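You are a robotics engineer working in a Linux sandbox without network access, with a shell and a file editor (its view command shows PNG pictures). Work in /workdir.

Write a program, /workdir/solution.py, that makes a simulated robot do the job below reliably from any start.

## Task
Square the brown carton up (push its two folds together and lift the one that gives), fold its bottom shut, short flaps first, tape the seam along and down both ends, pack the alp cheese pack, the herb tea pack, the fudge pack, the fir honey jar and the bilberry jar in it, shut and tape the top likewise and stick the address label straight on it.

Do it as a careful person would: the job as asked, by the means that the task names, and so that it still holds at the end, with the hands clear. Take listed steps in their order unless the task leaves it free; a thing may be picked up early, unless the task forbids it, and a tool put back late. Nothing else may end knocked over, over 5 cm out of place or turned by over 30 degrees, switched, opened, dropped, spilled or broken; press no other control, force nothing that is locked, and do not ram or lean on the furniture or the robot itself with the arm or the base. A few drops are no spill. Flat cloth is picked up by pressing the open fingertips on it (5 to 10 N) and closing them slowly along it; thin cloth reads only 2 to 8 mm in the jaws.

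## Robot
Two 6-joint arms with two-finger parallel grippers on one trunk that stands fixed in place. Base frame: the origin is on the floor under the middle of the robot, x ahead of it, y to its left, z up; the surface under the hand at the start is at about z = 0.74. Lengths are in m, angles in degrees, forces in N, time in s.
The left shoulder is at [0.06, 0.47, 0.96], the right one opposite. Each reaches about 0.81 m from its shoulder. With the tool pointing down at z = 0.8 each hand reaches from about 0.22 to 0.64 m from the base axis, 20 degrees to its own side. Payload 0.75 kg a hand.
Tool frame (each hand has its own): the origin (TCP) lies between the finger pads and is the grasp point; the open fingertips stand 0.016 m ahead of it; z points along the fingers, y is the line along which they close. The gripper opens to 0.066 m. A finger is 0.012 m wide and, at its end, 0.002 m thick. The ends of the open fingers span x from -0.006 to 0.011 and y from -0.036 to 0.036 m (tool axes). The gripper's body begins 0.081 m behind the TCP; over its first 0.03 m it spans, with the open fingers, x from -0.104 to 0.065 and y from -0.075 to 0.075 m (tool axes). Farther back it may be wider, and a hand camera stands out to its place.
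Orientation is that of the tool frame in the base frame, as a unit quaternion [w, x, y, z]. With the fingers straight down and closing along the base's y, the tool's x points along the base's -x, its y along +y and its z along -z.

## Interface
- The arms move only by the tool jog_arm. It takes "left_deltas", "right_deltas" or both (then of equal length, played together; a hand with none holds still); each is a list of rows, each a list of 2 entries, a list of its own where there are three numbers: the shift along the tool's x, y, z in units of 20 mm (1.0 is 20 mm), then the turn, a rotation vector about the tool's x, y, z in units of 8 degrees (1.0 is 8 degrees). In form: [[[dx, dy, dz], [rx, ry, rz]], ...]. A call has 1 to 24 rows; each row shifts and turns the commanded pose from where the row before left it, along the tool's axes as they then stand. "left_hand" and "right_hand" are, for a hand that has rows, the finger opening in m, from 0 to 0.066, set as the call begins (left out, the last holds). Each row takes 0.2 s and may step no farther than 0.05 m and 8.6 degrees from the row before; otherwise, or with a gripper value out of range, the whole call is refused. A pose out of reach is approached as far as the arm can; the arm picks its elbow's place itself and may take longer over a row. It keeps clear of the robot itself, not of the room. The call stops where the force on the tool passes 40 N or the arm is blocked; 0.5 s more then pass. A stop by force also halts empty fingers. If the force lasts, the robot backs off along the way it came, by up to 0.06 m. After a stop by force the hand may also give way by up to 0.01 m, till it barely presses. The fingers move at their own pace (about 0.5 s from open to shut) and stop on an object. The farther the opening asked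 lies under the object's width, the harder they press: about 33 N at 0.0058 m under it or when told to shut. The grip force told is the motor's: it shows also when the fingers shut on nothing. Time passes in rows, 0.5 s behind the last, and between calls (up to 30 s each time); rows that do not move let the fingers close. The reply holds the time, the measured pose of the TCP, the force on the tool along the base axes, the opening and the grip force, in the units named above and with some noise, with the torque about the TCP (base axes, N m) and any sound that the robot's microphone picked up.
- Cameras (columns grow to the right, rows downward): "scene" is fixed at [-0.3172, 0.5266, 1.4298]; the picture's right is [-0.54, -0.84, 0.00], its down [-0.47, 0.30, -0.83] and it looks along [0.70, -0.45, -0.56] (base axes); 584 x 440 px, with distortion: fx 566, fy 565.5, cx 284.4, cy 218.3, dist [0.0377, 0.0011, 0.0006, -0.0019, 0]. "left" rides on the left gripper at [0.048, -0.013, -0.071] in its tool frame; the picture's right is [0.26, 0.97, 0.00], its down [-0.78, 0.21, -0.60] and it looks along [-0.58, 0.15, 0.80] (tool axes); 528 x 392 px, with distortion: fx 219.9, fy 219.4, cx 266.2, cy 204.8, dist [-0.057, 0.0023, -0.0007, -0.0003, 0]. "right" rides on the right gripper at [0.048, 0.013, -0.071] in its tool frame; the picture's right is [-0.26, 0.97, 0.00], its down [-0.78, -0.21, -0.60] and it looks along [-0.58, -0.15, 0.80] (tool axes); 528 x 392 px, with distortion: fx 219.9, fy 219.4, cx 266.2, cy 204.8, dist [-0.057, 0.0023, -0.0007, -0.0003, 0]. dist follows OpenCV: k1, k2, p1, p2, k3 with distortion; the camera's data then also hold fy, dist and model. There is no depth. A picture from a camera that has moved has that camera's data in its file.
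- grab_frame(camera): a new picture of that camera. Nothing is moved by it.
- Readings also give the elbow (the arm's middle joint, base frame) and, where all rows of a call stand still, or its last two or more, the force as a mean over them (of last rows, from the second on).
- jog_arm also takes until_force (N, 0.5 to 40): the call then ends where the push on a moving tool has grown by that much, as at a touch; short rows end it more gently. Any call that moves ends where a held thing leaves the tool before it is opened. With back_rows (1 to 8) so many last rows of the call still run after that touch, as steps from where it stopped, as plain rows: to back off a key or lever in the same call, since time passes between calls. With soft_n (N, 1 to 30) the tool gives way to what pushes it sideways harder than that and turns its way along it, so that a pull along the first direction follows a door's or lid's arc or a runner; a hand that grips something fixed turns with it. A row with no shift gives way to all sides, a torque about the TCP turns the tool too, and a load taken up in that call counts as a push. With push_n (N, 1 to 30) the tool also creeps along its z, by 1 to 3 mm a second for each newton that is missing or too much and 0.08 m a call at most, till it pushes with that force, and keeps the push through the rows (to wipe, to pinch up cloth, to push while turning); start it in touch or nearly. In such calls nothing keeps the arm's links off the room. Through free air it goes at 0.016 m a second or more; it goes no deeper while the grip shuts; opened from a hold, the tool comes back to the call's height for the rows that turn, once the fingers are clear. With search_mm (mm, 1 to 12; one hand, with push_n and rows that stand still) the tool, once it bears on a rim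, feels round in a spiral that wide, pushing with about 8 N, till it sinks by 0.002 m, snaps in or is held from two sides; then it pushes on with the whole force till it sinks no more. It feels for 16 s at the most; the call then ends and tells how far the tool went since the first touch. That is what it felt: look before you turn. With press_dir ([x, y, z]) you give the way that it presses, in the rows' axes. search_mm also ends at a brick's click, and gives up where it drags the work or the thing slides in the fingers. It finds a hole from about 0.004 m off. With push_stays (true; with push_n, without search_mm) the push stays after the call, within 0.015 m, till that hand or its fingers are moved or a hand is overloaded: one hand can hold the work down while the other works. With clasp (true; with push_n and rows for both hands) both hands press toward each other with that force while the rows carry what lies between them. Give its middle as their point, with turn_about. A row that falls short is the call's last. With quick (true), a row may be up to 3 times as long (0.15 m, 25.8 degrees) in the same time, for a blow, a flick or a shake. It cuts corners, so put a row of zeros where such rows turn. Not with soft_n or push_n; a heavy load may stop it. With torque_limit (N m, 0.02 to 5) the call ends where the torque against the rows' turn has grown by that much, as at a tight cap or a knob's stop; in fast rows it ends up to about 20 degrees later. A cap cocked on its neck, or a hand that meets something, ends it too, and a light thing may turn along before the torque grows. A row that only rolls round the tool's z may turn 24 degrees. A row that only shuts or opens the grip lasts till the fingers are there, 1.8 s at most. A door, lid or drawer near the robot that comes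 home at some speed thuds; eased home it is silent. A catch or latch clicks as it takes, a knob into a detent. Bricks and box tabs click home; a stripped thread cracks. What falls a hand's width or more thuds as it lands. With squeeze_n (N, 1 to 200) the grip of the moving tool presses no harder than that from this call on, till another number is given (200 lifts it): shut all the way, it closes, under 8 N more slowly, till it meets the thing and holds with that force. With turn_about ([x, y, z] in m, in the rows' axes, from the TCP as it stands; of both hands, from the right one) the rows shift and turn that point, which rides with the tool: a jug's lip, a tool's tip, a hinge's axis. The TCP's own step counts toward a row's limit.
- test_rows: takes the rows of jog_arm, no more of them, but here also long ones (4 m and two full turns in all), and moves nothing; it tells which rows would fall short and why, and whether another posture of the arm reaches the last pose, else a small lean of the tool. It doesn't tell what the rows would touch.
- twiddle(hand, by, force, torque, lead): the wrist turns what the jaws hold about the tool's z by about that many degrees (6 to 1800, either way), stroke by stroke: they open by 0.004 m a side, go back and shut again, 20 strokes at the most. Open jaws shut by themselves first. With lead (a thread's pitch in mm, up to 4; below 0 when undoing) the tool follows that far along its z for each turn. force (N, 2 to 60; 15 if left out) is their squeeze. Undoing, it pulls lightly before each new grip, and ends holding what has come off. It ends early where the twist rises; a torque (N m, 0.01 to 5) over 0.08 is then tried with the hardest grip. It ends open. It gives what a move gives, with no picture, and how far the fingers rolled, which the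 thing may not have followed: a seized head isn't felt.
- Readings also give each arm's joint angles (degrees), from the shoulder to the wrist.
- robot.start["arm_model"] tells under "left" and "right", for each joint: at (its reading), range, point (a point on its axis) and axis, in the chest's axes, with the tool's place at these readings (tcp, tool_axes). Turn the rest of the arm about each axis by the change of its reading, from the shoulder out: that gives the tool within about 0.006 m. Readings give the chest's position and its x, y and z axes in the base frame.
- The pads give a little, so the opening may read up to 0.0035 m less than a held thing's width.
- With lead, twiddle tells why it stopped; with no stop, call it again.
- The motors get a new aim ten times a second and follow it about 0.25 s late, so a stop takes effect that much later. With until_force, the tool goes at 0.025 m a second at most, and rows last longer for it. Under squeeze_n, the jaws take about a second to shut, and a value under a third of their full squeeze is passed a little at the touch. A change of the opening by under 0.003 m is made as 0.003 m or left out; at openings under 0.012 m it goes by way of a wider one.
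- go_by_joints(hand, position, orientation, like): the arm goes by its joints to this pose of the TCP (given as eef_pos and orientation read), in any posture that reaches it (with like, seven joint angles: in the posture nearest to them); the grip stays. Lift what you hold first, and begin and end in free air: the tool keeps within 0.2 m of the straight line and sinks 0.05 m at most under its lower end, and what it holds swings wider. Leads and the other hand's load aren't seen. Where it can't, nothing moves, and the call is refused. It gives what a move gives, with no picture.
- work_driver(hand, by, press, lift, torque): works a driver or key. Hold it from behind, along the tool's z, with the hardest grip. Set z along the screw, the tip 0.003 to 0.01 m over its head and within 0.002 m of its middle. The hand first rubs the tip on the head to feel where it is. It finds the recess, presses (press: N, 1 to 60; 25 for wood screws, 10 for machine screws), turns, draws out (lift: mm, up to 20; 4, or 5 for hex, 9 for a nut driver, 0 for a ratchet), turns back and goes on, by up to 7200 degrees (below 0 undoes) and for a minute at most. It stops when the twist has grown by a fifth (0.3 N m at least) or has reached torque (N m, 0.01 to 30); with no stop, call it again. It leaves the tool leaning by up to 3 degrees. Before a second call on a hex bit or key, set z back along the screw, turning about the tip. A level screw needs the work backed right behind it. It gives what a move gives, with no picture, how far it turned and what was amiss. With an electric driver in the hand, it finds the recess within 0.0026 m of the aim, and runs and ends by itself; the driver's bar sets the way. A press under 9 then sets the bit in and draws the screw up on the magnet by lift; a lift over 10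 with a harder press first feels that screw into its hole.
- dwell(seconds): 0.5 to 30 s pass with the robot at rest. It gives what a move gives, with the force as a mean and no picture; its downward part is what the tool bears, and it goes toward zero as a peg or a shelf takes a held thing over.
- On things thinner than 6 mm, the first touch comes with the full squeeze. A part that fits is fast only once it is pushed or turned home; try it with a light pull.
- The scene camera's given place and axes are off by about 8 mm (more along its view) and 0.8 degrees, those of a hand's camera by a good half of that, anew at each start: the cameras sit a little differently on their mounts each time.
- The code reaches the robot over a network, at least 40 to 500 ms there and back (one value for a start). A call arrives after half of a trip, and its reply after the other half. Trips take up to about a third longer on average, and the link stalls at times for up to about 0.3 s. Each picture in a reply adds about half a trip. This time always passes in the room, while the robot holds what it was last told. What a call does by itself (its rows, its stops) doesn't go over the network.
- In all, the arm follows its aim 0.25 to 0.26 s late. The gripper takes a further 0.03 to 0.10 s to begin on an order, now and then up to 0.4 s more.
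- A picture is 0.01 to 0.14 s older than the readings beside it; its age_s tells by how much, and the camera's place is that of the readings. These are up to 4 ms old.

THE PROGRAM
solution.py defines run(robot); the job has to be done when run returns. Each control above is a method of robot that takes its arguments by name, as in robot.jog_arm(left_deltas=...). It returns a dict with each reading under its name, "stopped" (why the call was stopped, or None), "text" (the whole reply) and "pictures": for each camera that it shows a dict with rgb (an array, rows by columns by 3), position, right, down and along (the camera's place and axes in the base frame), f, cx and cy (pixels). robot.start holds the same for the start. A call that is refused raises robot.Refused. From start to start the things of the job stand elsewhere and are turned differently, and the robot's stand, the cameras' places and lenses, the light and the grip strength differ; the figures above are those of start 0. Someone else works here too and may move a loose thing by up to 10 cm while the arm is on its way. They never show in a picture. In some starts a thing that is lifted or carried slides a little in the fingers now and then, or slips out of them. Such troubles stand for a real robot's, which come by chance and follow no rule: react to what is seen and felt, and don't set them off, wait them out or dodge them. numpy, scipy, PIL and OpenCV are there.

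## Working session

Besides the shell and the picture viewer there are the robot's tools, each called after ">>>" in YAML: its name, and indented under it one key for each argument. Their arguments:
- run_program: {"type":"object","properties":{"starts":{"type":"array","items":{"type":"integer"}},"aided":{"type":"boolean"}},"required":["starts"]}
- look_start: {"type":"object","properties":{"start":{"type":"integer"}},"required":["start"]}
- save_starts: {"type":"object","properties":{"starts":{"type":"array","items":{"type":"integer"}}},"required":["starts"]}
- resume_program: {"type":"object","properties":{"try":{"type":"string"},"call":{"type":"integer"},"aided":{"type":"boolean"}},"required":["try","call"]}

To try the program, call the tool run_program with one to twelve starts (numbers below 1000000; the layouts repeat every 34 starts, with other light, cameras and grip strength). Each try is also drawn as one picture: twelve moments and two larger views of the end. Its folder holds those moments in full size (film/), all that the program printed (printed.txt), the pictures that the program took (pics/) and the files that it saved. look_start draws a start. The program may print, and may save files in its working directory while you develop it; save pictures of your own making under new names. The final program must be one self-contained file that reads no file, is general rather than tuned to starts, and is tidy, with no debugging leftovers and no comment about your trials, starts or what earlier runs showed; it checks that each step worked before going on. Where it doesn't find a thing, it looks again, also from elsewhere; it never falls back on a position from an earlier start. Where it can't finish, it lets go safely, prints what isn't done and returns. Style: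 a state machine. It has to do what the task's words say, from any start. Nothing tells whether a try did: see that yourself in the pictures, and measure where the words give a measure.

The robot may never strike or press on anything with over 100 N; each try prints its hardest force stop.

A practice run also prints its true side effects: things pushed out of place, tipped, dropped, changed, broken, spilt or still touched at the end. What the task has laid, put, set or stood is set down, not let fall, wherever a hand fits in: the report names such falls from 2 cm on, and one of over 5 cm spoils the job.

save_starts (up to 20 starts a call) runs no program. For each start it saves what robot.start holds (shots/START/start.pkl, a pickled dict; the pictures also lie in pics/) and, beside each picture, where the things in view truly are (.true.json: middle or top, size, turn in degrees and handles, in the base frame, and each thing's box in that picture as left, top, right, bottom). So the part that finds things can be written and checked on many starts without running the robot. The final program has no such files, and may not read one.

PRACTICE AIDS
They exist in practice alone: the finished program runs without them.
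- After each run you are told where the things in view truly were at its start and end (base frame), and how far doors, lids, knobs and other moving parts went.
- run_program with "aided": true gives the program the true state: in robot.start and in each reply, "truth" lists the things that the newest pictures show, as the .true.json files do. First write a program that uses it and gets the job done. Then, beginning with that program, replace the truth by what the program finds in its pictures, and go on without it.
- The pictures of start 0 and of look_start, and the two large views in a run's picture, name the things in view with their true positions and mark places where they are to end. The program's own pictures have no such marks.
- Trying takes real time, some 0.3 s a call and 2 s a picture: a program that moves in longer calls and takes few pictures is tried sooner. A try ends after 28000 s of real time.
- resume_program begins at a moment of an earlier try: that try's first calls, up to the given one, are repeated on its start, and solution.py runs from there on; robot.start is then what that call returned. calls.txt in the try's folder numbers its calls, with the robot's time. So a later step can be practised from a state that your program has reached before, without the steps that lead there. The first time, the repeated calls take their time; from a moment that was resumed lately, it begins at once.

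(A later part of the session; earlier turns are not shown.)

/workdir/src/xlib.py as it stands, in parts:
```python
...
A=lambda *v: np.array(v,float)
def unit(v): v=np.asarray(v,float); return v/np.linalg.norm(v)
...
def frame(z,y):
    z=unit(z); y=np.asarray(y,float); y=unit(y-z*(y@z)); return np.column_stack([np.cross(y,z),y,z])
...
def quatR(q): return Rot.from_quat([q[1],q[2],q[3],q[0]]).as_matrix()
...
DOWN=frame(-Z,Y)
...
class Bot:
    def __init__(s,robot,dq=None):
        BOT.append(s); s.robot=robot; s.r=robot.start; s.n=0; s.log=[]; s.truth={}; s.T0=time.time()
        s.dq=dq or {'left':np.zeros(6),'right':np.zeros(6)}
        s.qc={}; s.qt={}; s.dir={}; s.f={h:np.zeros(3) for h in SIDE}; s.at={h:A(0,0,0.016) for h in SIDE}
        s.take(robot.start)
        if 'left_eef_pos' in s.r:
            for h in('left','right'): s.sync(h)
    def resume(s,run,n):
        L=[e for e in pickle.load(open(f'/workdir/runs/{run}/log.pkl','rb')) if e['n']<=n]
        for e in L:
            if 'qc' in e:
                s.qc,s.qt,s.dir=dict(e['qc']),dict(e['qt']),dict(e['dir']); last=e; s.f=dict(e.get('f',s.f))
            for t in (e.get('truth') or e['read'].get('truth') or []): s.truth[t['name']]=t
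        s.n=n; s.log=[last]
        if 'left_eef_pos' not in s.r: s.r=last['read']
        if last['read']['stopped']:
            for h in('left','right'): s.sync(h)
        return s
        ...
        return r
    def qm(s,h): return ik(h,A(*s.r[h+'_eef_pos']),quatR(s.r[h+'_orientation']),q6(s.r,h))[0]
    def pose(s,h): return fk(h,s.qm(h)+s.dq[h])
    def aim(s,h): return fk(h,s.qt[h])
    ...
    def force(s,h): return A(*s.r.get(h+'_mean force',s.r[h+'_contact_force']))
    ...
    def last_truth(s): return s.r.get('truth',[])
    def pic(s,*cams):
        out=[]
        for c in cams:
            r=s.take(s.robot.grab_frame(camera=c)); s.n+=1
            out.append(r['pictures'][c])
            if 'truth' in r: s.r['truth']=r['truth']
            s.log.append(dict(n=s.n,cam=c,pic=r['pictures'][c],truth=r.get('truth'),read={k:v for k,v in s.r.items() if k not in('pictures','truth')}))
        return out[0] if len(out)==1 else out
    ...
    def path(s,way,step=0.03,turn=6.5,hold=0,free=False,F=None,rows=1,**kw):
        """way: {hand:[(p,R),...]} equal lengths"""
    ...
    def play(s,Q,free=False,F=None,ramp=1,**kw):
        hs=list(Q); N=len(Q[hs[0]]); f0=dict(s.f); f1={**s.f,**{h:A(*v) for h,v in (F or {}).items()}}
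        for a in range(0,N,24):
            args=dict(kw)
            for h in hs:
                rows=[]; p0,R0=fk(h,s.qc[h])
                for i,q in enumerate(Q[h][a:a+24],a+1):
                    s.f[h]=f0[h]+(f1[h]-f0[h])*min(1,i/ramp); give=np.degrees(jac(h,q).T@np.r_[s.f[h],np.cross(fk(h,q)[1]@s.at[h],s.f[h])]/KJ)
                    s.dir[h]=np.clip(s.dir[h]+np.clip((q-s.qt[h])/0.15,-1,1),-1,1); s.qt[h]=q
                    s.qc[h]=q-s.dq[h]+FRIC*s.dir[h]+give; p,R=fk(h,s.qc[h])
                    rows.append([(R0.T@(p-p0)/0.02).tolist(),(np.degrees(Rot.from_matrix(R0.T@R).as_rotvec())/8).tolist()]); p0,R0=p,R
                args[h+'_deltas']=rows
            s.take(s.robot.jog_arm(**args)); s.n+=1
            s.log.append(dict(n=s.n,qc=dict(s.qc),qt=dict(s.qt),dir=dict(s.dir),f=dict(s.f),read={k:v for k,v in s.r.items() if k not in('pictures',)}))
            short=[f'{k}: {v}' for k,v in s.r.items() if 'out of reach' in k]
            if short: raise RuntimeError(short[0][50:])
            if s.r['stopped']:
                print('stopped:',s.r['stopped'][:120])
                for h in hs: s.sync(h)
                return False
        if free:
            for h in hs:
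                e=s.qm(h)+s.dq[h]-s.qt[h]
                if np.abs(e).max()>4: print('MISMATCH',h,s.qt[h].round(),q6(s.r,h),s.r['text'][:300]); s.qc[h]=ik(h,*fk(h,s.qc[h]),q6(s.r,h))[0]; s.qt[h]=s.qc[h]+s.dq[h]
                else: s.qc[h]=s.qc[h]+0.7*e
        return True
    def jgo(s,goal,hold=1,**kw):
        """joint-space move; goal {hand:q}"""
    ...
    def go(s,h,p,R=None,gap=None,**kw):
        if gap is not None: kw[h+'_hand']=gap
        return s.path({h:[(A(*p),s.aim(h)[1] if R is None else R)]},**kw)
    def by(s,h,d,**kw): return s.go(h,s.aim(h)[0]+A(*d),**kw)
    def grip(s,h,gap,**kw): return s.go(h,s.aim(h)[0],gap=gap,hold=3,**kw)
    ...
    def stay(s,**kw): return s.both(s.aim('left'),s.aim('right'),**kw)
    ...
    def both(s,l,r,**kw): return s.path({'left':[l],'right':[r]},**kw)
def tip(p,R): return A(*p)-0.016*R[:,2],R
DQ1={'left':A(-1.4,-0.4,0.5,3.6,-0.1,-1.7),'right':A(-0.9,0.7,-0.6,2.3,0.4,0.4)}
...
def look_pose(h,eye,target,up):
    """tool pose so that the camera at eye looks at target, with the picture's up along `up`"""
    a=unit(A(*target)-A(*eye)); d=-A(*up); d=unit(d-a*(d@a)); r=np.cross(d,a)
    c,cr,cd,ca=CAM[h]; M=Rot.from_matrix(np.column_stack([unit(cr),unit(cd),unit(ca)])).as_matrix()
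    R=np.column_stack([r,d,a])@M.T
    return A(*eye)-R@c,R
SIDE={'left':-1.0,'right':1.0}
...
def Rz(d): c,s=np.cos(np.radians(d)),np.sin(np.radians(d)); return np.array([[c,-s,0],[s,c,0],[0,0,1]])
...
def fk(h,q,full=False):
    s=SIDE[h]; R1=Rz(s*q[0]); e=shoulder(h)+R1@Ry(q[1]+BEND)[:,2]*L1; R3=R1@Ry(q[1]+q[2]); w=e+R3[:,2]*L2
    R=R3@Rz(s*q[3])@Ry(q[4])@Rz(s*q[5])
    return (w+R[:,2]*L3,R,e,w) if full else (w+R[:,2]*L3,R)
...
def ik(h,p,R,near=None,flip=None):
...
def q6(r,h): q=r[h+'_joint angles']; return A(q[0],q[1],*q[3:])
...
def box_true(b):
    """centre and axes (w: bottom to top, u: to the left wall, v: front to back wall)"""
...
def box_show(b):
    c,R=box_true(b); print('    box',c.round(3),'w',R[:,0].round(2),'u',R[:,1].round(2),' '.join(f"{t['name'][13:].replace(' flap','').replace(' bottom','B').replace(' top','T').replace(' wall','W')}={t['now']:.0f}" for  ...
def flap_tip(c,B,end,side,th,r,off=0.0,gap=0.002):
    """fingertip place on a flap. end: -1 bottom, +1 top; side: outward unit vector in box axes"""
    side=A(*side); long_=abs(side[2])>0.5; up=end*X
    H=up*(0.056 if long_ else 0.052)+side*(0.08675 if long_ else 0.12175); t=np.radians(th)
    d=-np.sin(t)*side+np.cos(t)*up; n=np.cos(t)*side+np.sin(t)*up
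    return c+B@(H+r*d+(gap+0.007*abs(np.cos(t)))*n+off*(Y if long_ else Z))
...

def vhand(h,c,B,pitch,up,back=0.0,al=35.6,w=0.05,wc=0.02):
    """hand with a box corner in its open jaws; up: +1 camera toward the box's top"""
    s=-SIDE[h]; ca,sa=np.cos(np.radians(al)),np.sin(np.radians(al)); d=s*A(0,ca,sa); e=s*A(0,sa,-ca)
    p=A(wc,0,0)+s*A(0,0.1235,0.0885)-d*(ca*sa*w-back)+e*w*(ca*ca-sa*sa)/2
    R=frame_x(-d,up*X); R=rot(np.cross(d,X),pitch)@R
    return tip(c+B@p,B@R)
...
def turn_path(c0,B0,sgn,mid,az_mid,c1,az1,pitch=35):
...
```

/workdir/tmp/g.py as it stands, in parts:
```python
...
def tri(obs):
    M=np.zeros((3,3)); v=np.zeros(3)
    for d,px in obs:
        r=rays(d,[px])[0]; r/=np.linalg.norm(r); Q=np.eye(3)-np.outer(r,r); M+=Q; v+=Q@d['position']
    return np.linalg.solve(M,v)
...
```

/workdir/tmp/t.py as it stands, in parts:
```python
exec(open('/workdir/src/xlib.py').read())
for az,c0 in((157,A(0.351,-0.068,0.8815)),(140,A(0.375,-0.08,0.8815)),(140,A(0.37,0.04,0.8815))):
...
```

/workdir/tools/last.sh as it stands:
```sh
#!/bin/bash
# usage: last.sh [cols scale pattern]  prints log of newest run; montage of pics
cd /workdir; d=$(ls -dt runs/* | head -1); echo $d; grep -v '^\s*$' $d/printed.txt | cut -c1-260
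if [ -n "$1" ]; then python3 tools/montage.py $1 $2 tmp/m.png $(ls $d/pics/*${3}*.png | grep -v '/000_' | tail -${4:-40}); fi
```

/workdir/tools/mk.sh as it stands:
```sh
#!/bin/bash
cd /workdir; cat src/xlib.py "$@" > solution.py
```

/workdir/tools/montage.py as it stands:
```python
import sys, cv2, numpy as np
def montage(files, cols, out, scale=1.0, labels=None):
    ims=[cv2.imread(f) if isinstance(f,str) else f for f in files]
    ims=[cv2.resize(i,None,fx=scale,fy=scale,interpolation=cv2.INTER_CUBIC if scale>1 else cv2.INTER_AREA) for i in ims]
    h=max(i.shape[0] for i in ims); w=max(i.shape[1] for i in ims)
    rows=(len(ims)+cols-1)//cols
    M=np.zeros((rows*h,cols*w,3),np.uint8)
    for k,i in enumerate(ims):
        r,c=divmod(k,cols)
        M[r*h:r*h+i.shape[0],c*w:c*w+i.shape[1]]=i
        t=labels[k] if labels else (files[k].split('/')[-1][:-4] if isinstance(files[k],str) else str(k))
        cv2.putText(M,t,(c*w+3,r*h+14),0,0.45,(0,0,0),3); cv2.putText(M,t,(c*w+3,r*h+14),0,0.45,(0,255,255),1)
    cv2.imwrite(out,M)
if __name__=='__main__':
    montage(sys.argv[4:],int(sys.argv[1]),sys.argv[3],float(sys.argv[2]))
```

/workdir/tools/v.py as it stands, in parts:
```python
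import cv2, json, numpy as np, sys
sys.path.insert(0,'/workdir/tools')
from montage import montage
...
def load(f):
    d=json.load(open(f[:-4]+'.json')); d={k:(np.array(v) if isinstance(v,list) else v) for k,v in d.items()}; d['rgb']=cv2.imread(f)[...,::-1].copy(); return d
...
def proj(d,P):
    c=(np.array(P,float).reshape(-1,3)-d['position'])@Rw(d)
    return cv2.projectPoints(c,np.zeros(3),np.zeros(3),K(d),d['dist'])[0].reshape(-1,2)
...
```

View /workdir/tmp/m.png

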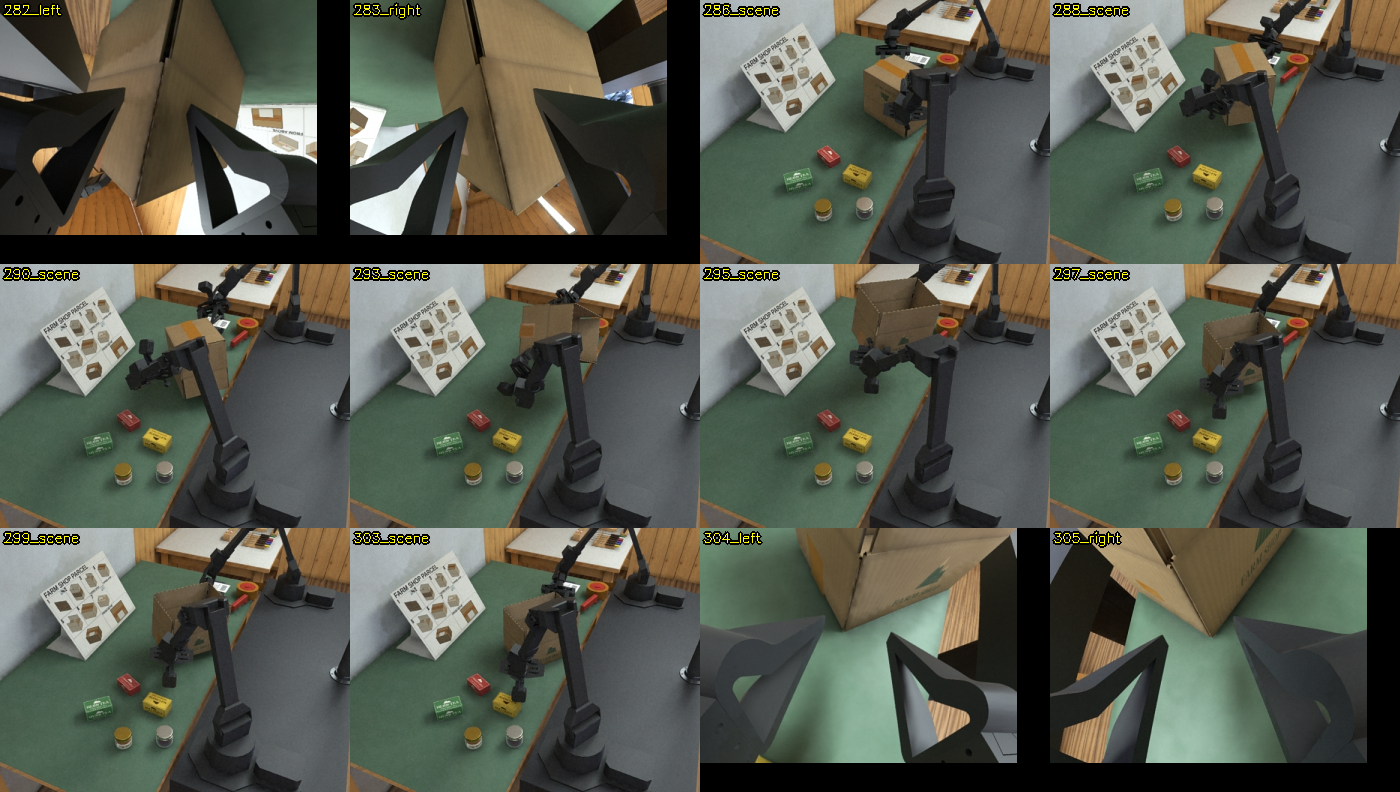

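```bash
cd /workdir; cat > exp/e21.py <<'EOF'
def main(robot):
    b=Bot(robot,DQ1).resume('037_start1',224); b.pic('scene','right','left'); c,B=box_true(b)
    AL={'left':52,'right':45}
    hand=lambda h,c,B,p,back=0: vhand(h,c,B,p,1,back,AL[h])
    def F(B,f): d=B@unit((0,0.1235,0.0885)); return {'left':-f*d,'right':f*d}
    b.both(*[hand(h,c,B,-35) for h in SIDE],rows=10,hold=2,F=F(B,13))
    P=turn_path(c,B,1,A(0.37,-0.03,0.97),90,A(0.37,-0.02,0.804),90)
    for a,e in((1,6),(6,21),(21,36),(36,42)):
        b.path({h:[hand(h,*p) for p in P[a:e]] for h in SIDE},step=0.015,F=F(P[a][1],13),hold=1); b.pic('scene'); c,B=box_true(b); print(e,(c-P[e-1][0]).round(3),np.degrees(Rot.from_matrix(B@P[e-1][1].T).as_rotvec()).round(),b.force('left').round(),b.force('right').round())
    c,B,p=P[-1]; c=c-0.007*Z
    b.both(*[hand(h,c,B,p) for h in SIDE],rows=4,hold=2); b.both(*[hand(h,c,B,p,0.005) for h in SIDE],rows=6,F=F(B,0),left_hand=0.066,right_hand=0.066); b.both(*[hand(h,c,B,p,0.06) for h in SIDE]); b.pic('scene','left','right'); box_show(b)
    c,B=box_true(b)
    b.path({h:[(b.aim(h)[0]+0.12*Z+0.03*Y*-SIDE[h],b.aim(h)[1])] for h in SIDE})
    def pinch(c,B,up=0): return c+B@A(0.11+up,0.12175,0),frame(-Z,B[:,1])
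    q=ik('left',*pinch(c,B,0.08),flip=0)[0]; b.jgo({'left':q,'right':ik('right',A(0.3,-0.3,1.05),DOWN)[0]},left_hand=0.04)
    b.go('left',*pinch(c,B),hold=1,step=0.015); b.grip('left',0)
    az=np.degrees(np.arctan2(B[1,1],B[0,1])); c1=A(0.375,-0.03,c[2])
    b.path({'left':[pinch(c+(c1-c)*k,Rz((140-az)*k)@B,0.002) for k in np.linspace(0.1,1,10)]},hold=2); b.grip('left',0.04); b.by('left',0.08*Z); b.pic('scene','left','right'); box_show(b)
    c,B=box_true(b); u,v=B[:,1],B[:,2]; print(v)
    sd={'left':-1,'right':1}; Rt={'left':frame(-Z-0.5*u,-v),'right':frame(-Z,v)}
    def f(th,up=0,r=0.06): return [tip(flap_tip(c,B,1,sd[h]*Z,th,r,0.0,-0.016)+up*Z,Rt[h]) for h in SIDE]
    b.jgo({h:ik(h,*p,flip=0)[0] for h,p in zip(SIDE,f(10,0.08))},left_hand=0,right_hand=0); b.both(*f(10),hold=1)
    for top in(-40,-80):
        b.path({h:[f(t)[i] for t in (-10,-40,top)] for i,h in enumerate(SIDE)},step=0.015,hold=15); b.pic('scene'); box_show(b); print(b.force('left').round(),b.force('right').round())
        b.path({h:[f(t)[i] for t in (-40,-10,10)] for i,h in enumerate(SIDE)},step=0.015,hold=2); b.pic('scene'); box_show(b)
    b.both(*f(10,0.08)); b.pic('scene','left','right')
EOF
tools/mk.sh exp/e21.py;BOX="[(A(0.351,-0.068,0.8815),np.column_stack([-Z,Rz(157)@X,Rz(67)@X]))]*5+[(A(0.37,-0.02,0.797),np.column_stack([Z,Rz(54)@X,Rz(144)@X])),(A(0.375,-0.03,0.797),np.column_stack([Z,Rz(140)@X,Rz(230)@X]))]" python3 tools/dry.py 037_start1 224; sed -n 222,226p runs/037_start1/calls.txt
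```

```text
dry ok: calls 23 secs 70.80000000000001
222 433.9 s grab_frame
223 434.4 s grab_frame
224 434.8 s grab_frame
225 438.4 s jog_arm
226 440.0 s jog_arm
```

>>> resume_program:
  try: "037_start1"
  call: 224
  aided: true

```text
start 1: the program ran to its end; ended at 491 s after 31 calls; force stops 9, the hardest at 58 N; side effects: w carton back bottom is still touched; w carton front bottom is still touched; picture: runs/038_start1/film.png
truly, at the start (base frame, m): brown carton middle [0.418, 0.085, 0.742], turned -90.0 degrees; alp cheese pack middle [0.353, 0.302, 0.761], turned 19.0 degrees; brown carton inside top [0.368, 0.085, 0.828], turned -90.0 degrees; herb tea pack middle [0.52, 0.42, 0.762], turned -135.0 degrees; fudge pack middle [0.486, 0.273, 0.756], turned 155.0 degrees; fir honey jar middle [0.382, 0.494, 0.764], turned -117.0 degrees; bilberry jar middle [0.268, 0.436, 0.764], turned 41.0 degrees; address label middle [0.393, -0.45, 0.815], turned -90.0 degrees; brown carton back bottom flap middle [0.319, -0.085, 0.752], turned to 0.0 degrees (shut 90.0, open 0.0); brown carton back wall middle [0.418, -0.085, 0.752], turned to 178.0 degrees (shut 90.0, open 0.0); brown carton front bottom flap middle [0.319, 0.085, 0.742], turned to 0.0 degrees (shut 90.0, open 0.0); brown carton left bottom flap middle [0.323, 0.12, 0.749], turned to 0.0 degrees (shut 90.0, open 0.0); brown carton left wall middle [0.418, 0.12, 0.749], turned to 2.0 degrees (shut 90.0, open 0.0); brown carton back top flap middle [0.517, -0.085, 0.752], turned to 0.0 degrees (shut 90.0, open 0.0); brown carton front top flap middle [0.517, 0.085, 0.742], turned to 0.0 degrees (shut 90.0, open 0.0); brown carton left top flap middle [0.513, 0.12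, 0.749], turned to 0.0 degrees (shut 90.0, open 0.0)
truly, at the end (base frame, m): brown carton middle [0.295, -0.079, 0.881], turned -37.0 degrees; alp cheese pack middle [0.347, 0.323, 0.761], turned -4.0 degrees; brown carton inside top [0.348, -0.01, 0.929], turned -37.0 degrees; herb tea pack middle [0.52, 0.42, 0.762], turned -135.0 degrees; fudge pack middle [0.486, 0.273, 0.756], turned 155.0 degrees; fir honey jar middle [0.382, 0.494, 0.764], turned -117.0 degrees; bilberry jar middle [0.268, 0.436, 0.764], turned 41.0 degrees; address label middle [0.393, -0.45, 0.815], turned -90.0 degrees; brown carton front bottom flap middle [0.322, -0.044, 0.936], turned to 90.2 degrees (shut 90.0, open 0.0); brown carton right bottom flap middle [0.412, -0.057, 0.931], turned to 90.2 degrees (shut 90.0, open 0.0); brown carton back bottom flap middle [0.376, 0.024, 0.934], turned to 90.3 degrees (shut 90.0, open 0.0); brown carton left bottom flap middle [0.286, 0.037, 0.931], turned to 90.4 degrees (shut 90.0, open 0.0); brown carton back wall middle [0.401, 0.058, 0.878], turned to 90.6 degrees (shut 90.0, open 0.0); brown carton left wall middle [0.251, 0.063, 0.879], turned to 89.4 degrees (shut 90.0, open 0.0); brown carton front top flap middle [0.29, -0.085, 0.782], turned to -7.9 degrees (shut 90.0, open 0.0); brown carton right top flap middle [0.445, -0.086, 0.784], turned to -1.4 degrees (shut 90.0, open 0.0)
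truly, parts that move: brown carton back bottom flap turns from 90 (shut) to 0 (open) degrees: 0 at the start, 0 to 90.3 on the way, 90.3 at the end; brown carton back wall turns from 90 (shut) to 0 (open) degrees: 178 at the start, 87.9 to 178 on the way, 90.6 at the end; brown carton front bottom flap turns from 90 (shut) to 0 (open) degrees: 0 at the start, 0 to 90.2 on the way, 90.2 at the end; brown carton left bottom flap turns from 90 (shut) to 0 (open) degrees: 0 at the start, 0 to 90.4 on the way, 90.4 at the end; brown carton left wall turns from 90 (shut) to 0 (open) degrees: 2 at the start, 2 to 92.1 on the way, 89.4 at the end; brown carton back top flap turns from 90 (shut) to 0 (open) degrees: 0 at the start, -3.9 to 14.6 on the way, -1.1 at the end; brown carton front top flap turns from 90 (shut) to 0 (open) degrees: 0 at the start, -10.2 to 0.8 on the way, -7.9 at the end; brown carton left top flap turns from 90 (shut) to 0 (open) degrees: 0 at the start, 0 to 1.3 on the way, 1.3 at the end
```

```bash
cd /workdir; tools/last.sh 4 0.55 'scene' 8 | cut -c1-200
```

```text
runs/038_start1
stopped: stopped in row 12 (right hand): the held thing left the tool; the commanded pose is now the measured one
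6 [-0.006 -0.006 -0.011] [-2.  1. -1.] [-1.  2. -1.] [-2. -2. -1.]
21 [-0.061  0.003 -0.076] [  1. -97.  -1.] [ 4.  1. -4.] [ 4. -2. -1.]
36 [-0.044  0.011 -0.089] [-16. 179.  -0.] [-1.  0. -2.] [-4. -2.  0.]
stopped: stopped in row 10 (left hand): the force on the tool passed its limit at 45 N (the readings are from after the stop); th
42 [-0.033  0.012  0.077] [  16. -179.    1.] [ 3. -3.  3.] [1. 1. 1.]
stopped: stopped in row 5 (left hand): the force on the tool passed its limit at 54 N (the readings are from after the stop); the
stopped: stopped in row 5 (left hand): the force on the tool passed its limit at 47 N (the readings are from after the stop); the
stopped: stopped in row 4 (left hand): the force on the tool passed its limit at 46 N (the readings are from after the stop); the
    box [0.346 0.003 0.885] w [-0.04 -0.04 -1.  ] u [-0.76  0.65  0.  ] backB=90 backW=91 frontB=90 frontT=-1 leftB=90 leftW=89 rightT=-1 rightW=89
stopped: stopped in row 9 (left hand): the force on the tool passed its limit at 45 N (the readings are from after the stop); the
stopped: stopped in row 6 (left hand): the force on the tool passed its limit at 50 N (the readings are from after the stop); the
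stopped: stopped in row 5 (left hand): the force on the tool passed its limit at 42 N (the readings are from after the stop); the
    box [ 0.328 -0.023  0.881] w [ 0.  0. -1.] u [-0.81  0.59 -0.  ] backB=90 backT=-1 backW=91 frontB=90 leftB=90 leftW=89 rightB=90 rightW=89
[0.59   0.8074 0.0015]
stopped: stopped in row 13 (right hand): the force on the tool passed its limit at 40 N (the readings are from after the stop); t
stopped: stopped in row 5 (right hand): the force on the tool passed its limit at 58 N (the readings are from after the stop); th
EXC RuntimeError('unreachable right row 11/17 [0.3822 0.0424 0.7933] q=[57.7541 71.9295 18.5906  0.271  89.0551 94.0073] m=-1.9295024147165947') [237, 264, 84]
```

View /workdir/tmp/m.png

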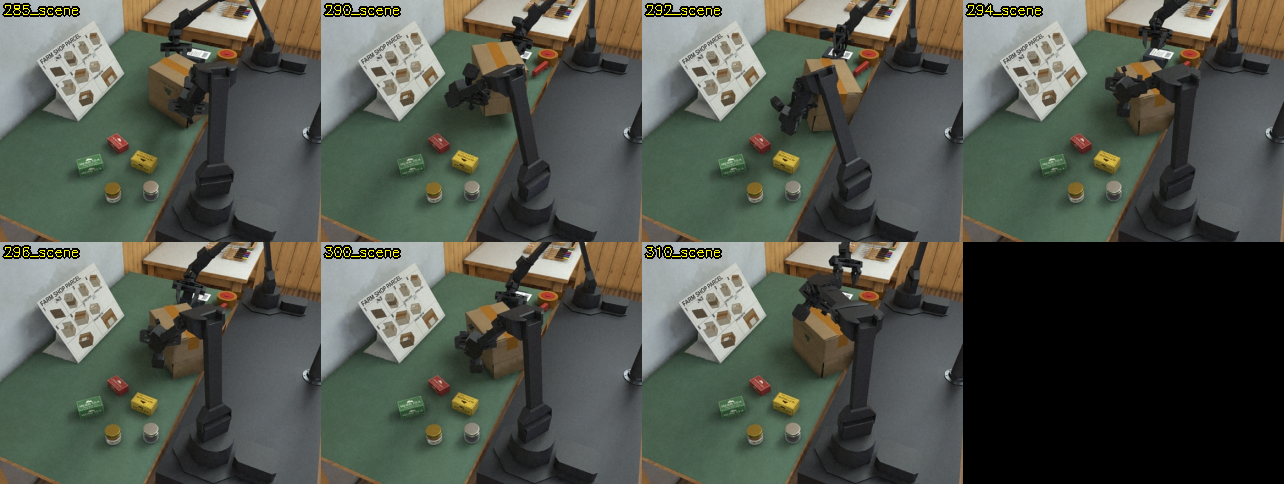

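```bash
cd /workdir; python3 - <<'EOF'
s=open('src/xlib.py').read()
s=s.replace("print('stopped:',s.r['stopped'][:120])\n","print('stopped:',s.r['stopped'][:90],[s.r[h+'_finger_force'] for h in SIDE])\n                if not getattr(s,'lax',0): raise RuntimeError('stop')\n").replace("al=35.6,w=0.05","al=35.6,w=0.066")
open('src/xlib.py','w').write(s)
e=open('exp/e21.py').read()
e=e.replace("    b.both(*[hand(h,c,B,-35) for h in SIDE],rows=10","    b.stay(hold=3,left_hand=0.066,right_hand=0.066)\n    b.both(*[hand(h,c,B,-35) for h in SIDE],rows=10").replace("b.force('right').round())\n    c,B,p","b.force('right').round(),[b.r[h+'_finger_force'] for h in SIDE])\n    c,B,p").replace("F(B,0),left_hand=0.066,right_hand=0.066)","F(B,0))").replace("    c,B,p=P[-1]","    b.lax=1; c,B,p=P[-1]").replace("    c,B=box_true(b)\n    b.path({h:[(b.aim","    c,B=box_true(b); b.lax=0\n    b.path({h:[(b.aim")
open('exp/e21.py','w').write(e)
EOF
tools/mk.sh exp/e21.py
```

```text
(no output)
```

>>> resume_program:
  try: "037_start1"
  call: 224
  aided: true

```text
start 1: the program ran to its end; ended at 519 s after 44 calls; force stops 0; side effects: none; picture: runs/039_start1/film.png
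truly, at the start (base frame, m): brown carton middle [0.418, 0.085, 0.742], turned -90.0 degrees; alp cheese pack middle [0.353, 0.302, 0.761], turned 19.0 degrees; brown carton inside top [0.368, 0.085, 0.828], turned -90.0 degrees; herb tea pack middle [0.52, 0.42, 0.762], turned -135.0 degrees; fudge pack middle [0.486, 0.273, 0.756], turned 155.0 degrees; fir honey jar middle [0.382, 0.494, 0.764], turned -117.0 degrees; bilberry jar middle [0.268, 0.436, 0.764], turned 41.0 degrees; address label middle [0.393, -0.45, 0.815], turned -90.0 degrees; brown carton back bottom flap middle [0.319, -0.085, 0.752], turned to 0.0 degrees (shut 90.0, open 0.0); brown carton back wall middle [0.418, -0.085, 0.752], turned to 178.0 degrees (shut 90.0, open 0.0); brown carton front bottom flap middle [0.319, 0.085, 0.742], turned to 0.0 degrees (shut 90.0, open 0.0); brown carton left bottom flap middle [0.323, 0.12, 0.749], turned to 0.0 degrees (shut 90.0, open 0.0); brown carton left wall middle [0.418, 0.12, 0.749], turned to 2.0 degrees (shut 90.0, open 0.0); brown carton back top flap middle [0.517, -0.085, 0.752], turned to 0.0 degrees (shut 90.0, open 0.0); brown carton front top flap middle [0.517, 0.085, 0.742], turned to 0.0 degrees (shut 90.0, open 0.0); brown carton left top flap middle [0.513, 0.12, 0.749], turned to 0.0 degrees (shut 90.0, open 0.0)
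truly, at the end (base frame, m): brown carton middle [0.43, 0.036, 0.797], turned -41.0 degrees; alp cheese pack middle [0.347, 0.323, 0.761], turned -4.0 degrees; brown carton inside top [0.374, -0.03, 0.748], turned -41.0 degrees; herb tea pack middle [0.52, 0.42, 0.762], turned -135.0 degrees; fudge pack middle [0.486, 0.273, 0.756], turned 155.0 degrees; fir honey jar middle [0.382, 0.494, 0.764], turned -117.0 degrees; bilberry jar middle [0.268, 0.436, 0.764], turned 41.0 degrees; address label middle [0.393, -0.45, 0.815], turned -90.0 degrees; brown carton front top flap middle [0.446, 0.054, 0.889], turned to -33.0 degrees (shut 90.0, open 0.0); brown carton back top flap middle [0.301, -0.11, 0.891], turned to -29.8 degrees (shut 90.0, open 0.0); brown carton left top flap middle [0.279, 0.051, 0.892], turned to -1.4 degrees (shut 90.0, open 0.0); brown carton right top flap middle [0.465, -0.108, 0.892], turned to 0.0 degrees (shut 90.0, open 0.0); brown carton back wall middle [0.315, -0.094, 0.797], turned to 89.2 degrees (shut 90.0, open 0.0); brown carton left wall middle [0.28, 0.05, 0.797], turned to 90.8 degrees (shut 90.0, open 0.0); brown carton right wall middle [0.465, -0.108, 0.797], turned to 90.8 degrees (shut 90.0, open 0.0); brown carton front bottom flap middle [0.402, 0.004, 0.742], turned to 90.1 degrees (shut 90.0, open 0.0)
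truly, parts that move: brown carton back bottom flap turns from 90 (shut) to 0 (open) degrees: 0 at the start, 0 to 90.3 on the way, 90.2 at the end; brown carton back wall turns from 90 (shut) to 0 (open) degrees: 178 at the start, 87.9 to 178 on the way, 89.2 at the end; brown carton front bottom flap turns from 90 (shut) to 0 (open) degrees: 0 at the start, 0 to 90.2 on the way, 90.1 at the end; brown carton left bottom flap turns from 90 (shut) to 0 (open) degrees: 0 at the start, 0 to 90 on the way, 89.9 at the end; brown carton left wall turns from 90 (shut) to 0 (open) degrees: 2 at the start, 2 to 92.1 on the way, 90.8 at the end; brown carton back top flap turns from 90 (shut) to 0 (open) degrees: 0 at the start, -56.4 to 1.1 on the way, -29.8 at the end; brown carton front top flap turns from 90 (shut) to 0 (open) degrees: 0 at the start, -61.8 to 1.4 on the way, -33 at the end; brown carton left top flap turns from 90 (shut) to 0 (open) degrees: 0 at the start, -1.7 to 0.7 on the way, -1.4 at the end
```

```bash
cd /workdir; tools/last.sh 4 0.55 'scene' 8 | cut -c1-200
```

```text
runs/039_start1
6 [-0.001 -0.    -0.006] [-3. -2. -3.] [-9. 18.  0.] [  8. -16.  -2.] [0.9, 0.3]
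21 [-0.009 -0.002 -0.001] [-1. -2. -0.] [ 4. 13. -3.] [  3. -13.  -5.] [1.5, 0.1]
36 [-0.002 -0.002  0.004] [ 2. -1. -0.] [-2. 20. -3.] [ -4. -19.  -1.] [1.4, 0.6]
42 [ 0.003 -0.005  0.004] [ 1. -2. -0.] [-4. 26.  2.] [ -2. -25.   1.] [1.1, 0.4]
    box [ 0.366 -0.023  0.797] w [ 0. -0.  1.] u [ 0.58  0.82 -0.  ] backB=90 backW=89 frontT=1 leftW=91 rightB=90 rightW=91
    box [ 0.375 -0.026  0.797] w [0. 0. 1.] u [-0.77  0.64  0.  ] backB=90 backW=89 frontT=1 leftB=90 leftT=-1 leftW=91
[-0.6353 -0.7722  0.0015]
    box [ 0.37  -0.031  0.797] w [-0. -0.  1.] u [-0.77  0.64  0.  ] backB=90 backT=-24 backW=89 frontB=90 frontT=-28 leftT=-1 leftW=91
[  0. -10.  -0.] [7. 9. 0.]
    box [ 0.373 -0.028  0.797] w [-0. -0.  1.] u [-0.76  0.65 -0.  ] backB=90 backT=-10 backW=89 frontB=90 frontT=-13 leftT=-1 leftW=91
    box [ 0.372 -0.029  0.797] w [-0. -0.  1.] u [-0.76  0.65 -0.  ] backB=90 backT=-56 backW=89 frontB=90 frontT=-62 leftT=-1 leftW=91
[-4. -6.  5.] [6. 7. 3.]
    box [ 0.372 -0.029  0.797] w [-0. -0.  1.] u [-0.76  0.66 -0.  ] backB=90 backT=-30 backW=89 frontB=90 frontT=-33 leftT=-1 leftW=91
```

```bash
cd /workdir; tail -1 runs/039_start1/calls.txt; cat > exp/e22.py <<'EOF'
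def main(robot):
    b=Bot(robot,DQ1).resume('039_start1',268)
    p=A(0.33,0.12,1.1)
    b.jgo({'left':ik('left',p,DOWN,flip=0)[0],'right':ik('right',*look_pose('right',(0.33,-0.12,1.17),(0.33,0.12,1.13),-Z),flip=0)[0]},left_hand=0.066,right_hand=0.066,hold=2); b.pic('right')
    b.go('left',p,Rz(-90)@DOWN,hold=2); b.pic('right')
    pickle.dump([b.pose('left'),b.pose('right')],open('poses.pkl','wb'))
EOF
tools/mk.sh exp/e22.py; python3 tools/dry.py 039_start1 268
```

```text
268 518.5 s grab_frame
dry ok: calls 2 secs 7.0
```

>>> resume_program:
  try: "039_start1"
  call: 268

```text
start 1: the program ran to its end; ended at 527 s after 4 calls; force stops 0; side effects: none; picture: runs/040_start1/film.png
truly, at the start (base frame, m): brown carton middle [0.418, 0.085, 0.742], turned -90.0 degrees; alp cheese pack middle [0.353, 0.302, 0.761], turned 19.0 degrees; brown carton inside top [0.368, 0.085, 0.828], turned -90.0 degrees; herb tea pack middle [0.52, 0.42, 0.762], turned -135.0 degrees; fudge pack middle [0.486, 0.273, 0.756], turned 155.0 degrees; fir honey jar middle [0.382, 0.494, 0.764], turned -117.0 degrees; bilberry jar middle [0.268, 0.436, 0.764], turned 41.0 degrees; address label middle [0.393, -0.45, 0.815], turned -90.0 degrees; brown carton back bottom flap middle [0.319, -0.085, 0.752], turned to 0.0 degrees (shut 90.0, open 0.0); brown carton back wall middle [0.418, -0.085, 0.752], turned to 178.0 degrees (shut 90.0, open 0.0); brown carton front bottom flap middle [0.319, 0.085, 0.742], turned to 0.0 degrees (shut 90.0, open 0.0); brown carton left bottom flap middle [0.323, 0.12, 0.749], turned to 0.0 degrees (shut 90.0, open 0.0); brown carton left wall middle [0.418, 0.12, 0.749], turned to 2.0 degrees (shut 90.0, open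 0.0); brown carton back top flap middle [0.517, -0.085, 0.752], turned to 0.0 degrees (shut 90.0, open 0.0); brown carton front top flap middle [0.517, 0.085, 0.742], turned to 0.0 degrees (shut 90.0, open 0.0); brown carton left top flap middle [0.513, 0.12, 0.749], turned to 0.0 degrees (shut 90.0, open 0.0)
truly, at the end (base frame, m): brown carton middle [0.43, 0.036, 0.797], turned -41.0 degrees; alp cheese pack middle [0.347, 0.323, 0.761], turned -4.0 degrees; herb tea pack middle [0.52, 0.42, 0.762], turned -135.0 degrees; fudge pack middle [0.486, 0.273, 0.756], turned 155.0 degrees; fir honey jar middle [0.382, 0.494, 0.764], turned -117.0 degrees; bilberry jar middle [0.268, 0.436, 0.764], turned 41.0 degrees; brown carton left top flap middle [0.279, 0.051, 0.892], turned to -1.4 degrees (shut 90.0, open 0.0); brown carton front top flap middle [0.446, 0.054, 0.889], turned to -33.0 degrees (shut 90.0, open 0.0); brown carton back top flap middle [0.301, -0.11, 0.891], turned to -29.8 degrees (shut 90.0, open 0.0); brown carton right top flap middle [0.465, -0.108, 0.892], turned to 0.0 degrees (shut 90.0, open 0.0); brown carton left wall middle [0.28, 0.05, 0.797], turned to 90.8 degrees (shut 90.0, open 0.0); brown carton back wall middle [0.315, -0.094, 0.797], turned to 89.2 degrees (shut 90.0, open 0.0); brown carton left bottom flap middle [0.313, 0.022, 0.746], turned to 89.9 degrees (shut 90.0, open 0.0); brown carton right wall middle [0.465, -0.108, 0.797], turned to 90.8 degrees (shut 90.0, open 0.0); brown carton front bottom flap middle [0.402, 0.004, 0.742], turned to 90.1 degrees (shut 90.0, open 0.0); brown carton back bottom flap middle [0.343, -0.061, 0.742], turned to 90.2 degrees (shut 90.0, open 0.0)
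truly, parts that move: brown carton back bottom flap turns from 90 (shut) to 0 (open) degrees: 0 at the start, 0 to 90.3 on the way, 90.2 at the end; brown carton back wall turns from 90 (shut) to 0 (open) degrees: 178 at the start, 87.9 to 178 on the way, 89.2 at the end; brown carton front bottom flap turns from 90 (shut) to 0 (open) degrees: 0 at the start, 0 to 90.2 on the way, 90.1 at the end; brown carton left bottom flap turns from 90 (shut) to 0 (open) degrees: 0 at the start, 0 to 90 on the way, 89.9 at the end; brown carton left wall turns from 90 (shut) to 0 (open) degrees: 2 at the start, 2 to 92.1 on the way, 90.8 at the end; brown carton back top flap turns from 90 (shut) to 0 (open) degrees: 0 at the start, -56.4 to 0 on the way, -29.8 at the end; brown carton front top flap turns from 90 (shut) to 0 (open) degrees: 0 at the start, -61.8 to 1.4 on the way, -33 at the end; brown carton left top flap turns from 90 (shut) to 0 (open) degrees: 0 at the start, -1.7 to 0.7 on the way, -1.4 at the end
```

```bash
cd /workdir; tools/last.sh; cat > tmp/hand.py <<'EOF'
exec(open('/workdir/src/xlib.py').read())
import sys,glob; sys.path.insert(0,'/workdir/tools'); import v
d=sorted(glob.glob('/workdir/runs/*'))[-1]; L=[e for e in pickle.load(open(d+'/log.pkl','rb')) if 'pic' in e][-2:]; out=[]
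for e,ax in zip(L,(0,1)):
    r=e['read']; P={h:fk(h,ik(h,A(*r[h+'_eef_pos']),quatR(r[h+'_orientation']),q6(r,h))[0]+DQ1[h]) for h in SIDE}
    c=dict(e['pic']); p0,R0=A(*r['right_eef_pos']),quatR(r['right_orientation']); p1,R1=P['right']; M=R1@R0.T
    c['position']=p1+M@(A(*c['position'])-p0)
    for k in('right','down','along'): c[k]=M@A(*c[k])
    c['dist']=np.array(c['dist']); p,R=P['left']
    a=np.arange(-0.14,0.14,0.0004); z=np.arange(-0.22,0.03,0.0004)
    W=p+a[None,:,None]*R[:,ax]+z[:,None,None]*R[:,2]; m=v.proj(c,W).reshape(len(z),len(a),2).astype(np.float32)
    im=cv2.remap(c['rgb'][...,::-1].copy(),m[...,0],m[...,1],cv2.INTER_CUBIC); im=(255*(im/255.)**0.6).astype(np.uint8)
    for t in np.arange(-0.12,0.13,0.02): k=int((t+.14)/.0004); im[::5,k]=(0,0,255); cv2.putText(im,f'{t*1000:.0f}',(k,12),0,0.4,(0,0,255))
    for t in np.arange(-0.2,0.03,0.02): k=int((t+.22)/.0004); im[k,::5]=(0,0,255); cv2.putText(im,f'{t*1000:.0f}',(0,k),0,0.4,(0,0,255))
    out.append(im)
cv2.imwrite('/workdir/tmp/m.png',np.hstack(out))
EOF
python3 tmp/hand.py
```

```text
runs/040_start1
```

View /workdir/tmp/m.png

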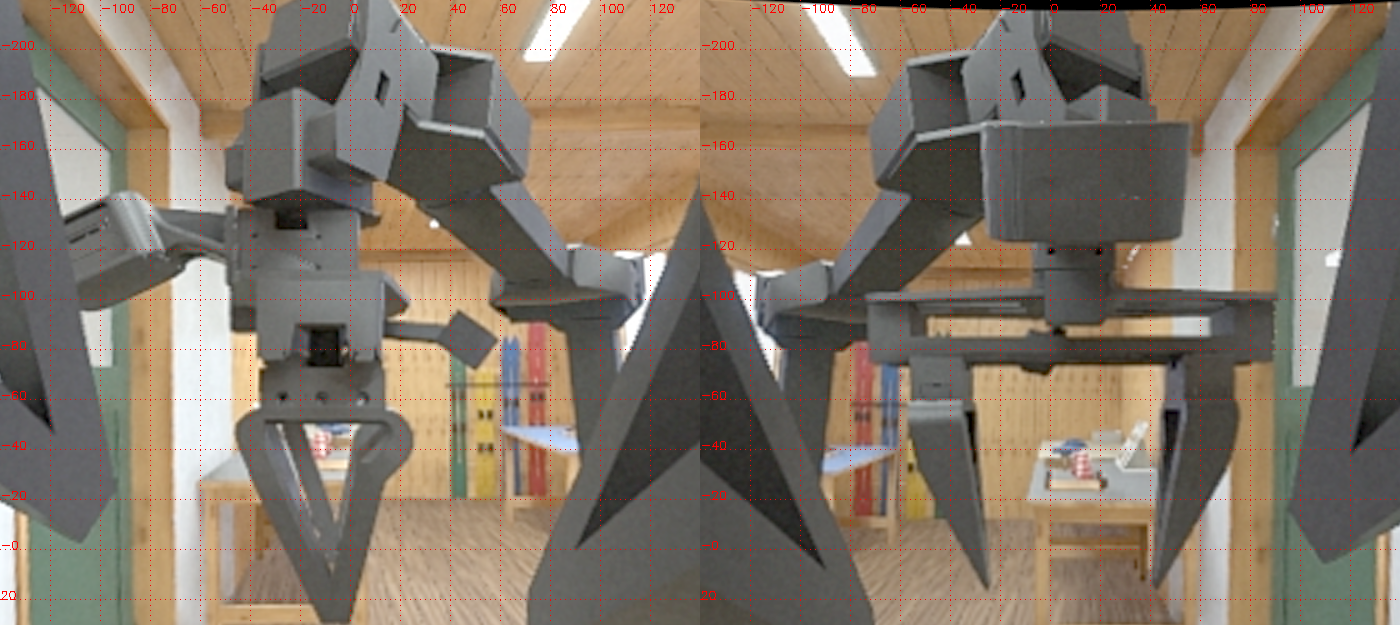

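```bash
cd /workdir; cat > exp/e23.py <<'EOF'
def main(robot):
    b=Bot(robot,DQ1).resume('039_start1',268)
    b.jgo({'left':ik('left',A(0.3,0.3,1.1),DOWN,flip=0)[0],'right':ik('right',A(0.3,-0.3,1.1),DOWN,flip=0)[0]},left_hand=0.066,right_hand=0.066)
    for eye,at,up in(((0.3,-0.45,0.99),(0.39,-0.45,0.8),-X),((0.39,-0.28,0.9),(0.39,-0.45,0.8),-Z),((0.55,-0.2,1.08),(0.75,0,0.87),-Z)):
        q,m=ik('right',*look_pose('right',eye,at,up),flip=0); print(q,m)
        b.jgo({'right':q},hold=2); b.pic('right')
        print([(t['name'],{k:v for k,v in t.items() if k not in('name','box')}) for t in b.last_truth() if 'label' in t['name']])
EOF
tools/mk.sh exp/e23.py; sed -i "s/^G\['run'\].__globals__\['print'\].*/if not os.environ.get('V'): G['run'].__globals__['print']=lambda *a,**k:None/" tools/dry.py; V=1 python3 tools/dry.py 039_start1 268 | cut -c1-600
```

```text
[  3.6637  -0.5175 121.3731   0.621   70.5008 -11.5504] 55.4992308650897
[('address label', {'centre': [0.393, -0.45, 0.815], 'size': [0.076, 0.114, 0.0], 'yaw': -90.0, 'tilt': 0, 'foot_top_z': [0.814, 0.816]}), ('label feeder', {'centre': [0.419, -0.45, 0.777], 'size': [0.12, 0.118, 0.075], 'yaw': -90.0, 'tilt': 0, 'foot_top_z': [0.74, 0.815]})]
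[ 30.4662  17.9876 110.9685 -21.5891  64.8488 117.1983] 52.01243162881119
[('address label', {'centre': [0.393, -0.45, 0.815], 'size': [0.076, 0.114, 0.0], 'yaw': -90.0, 'tilt': 0, 'foot_top_z': [0.814, 0.816]}), ('label feeder', {'centre': [0.419, -0.45, 0.777], 'size': [0.12, 0.118, 0.075], 'yaw': -90.0, 'tilt': 0, 'foot_top_z': [0.74, 0.815]})]
[ 29.163   54.3347  11.31     4.4091  98.2036 -29.5031] -22.247021293909764
[('address label', {'centre': [0.393, -0.45, 0.815], 'size': [0.076, 0.114, 0.0], 'yaw': -90.0, 'tilt': 0, 'foot_top_z': [0.814, 0.816]}), ('label feeder', {'centre': [0.419, -0.45, 0.777], 'size': [0.12, 0.118, 0.075], 'yaw': -90.0, 'tilt': 0, 'foot_top_z': [0.74, 0.815]})]
dry ok: calls 5 secs 19.0
```

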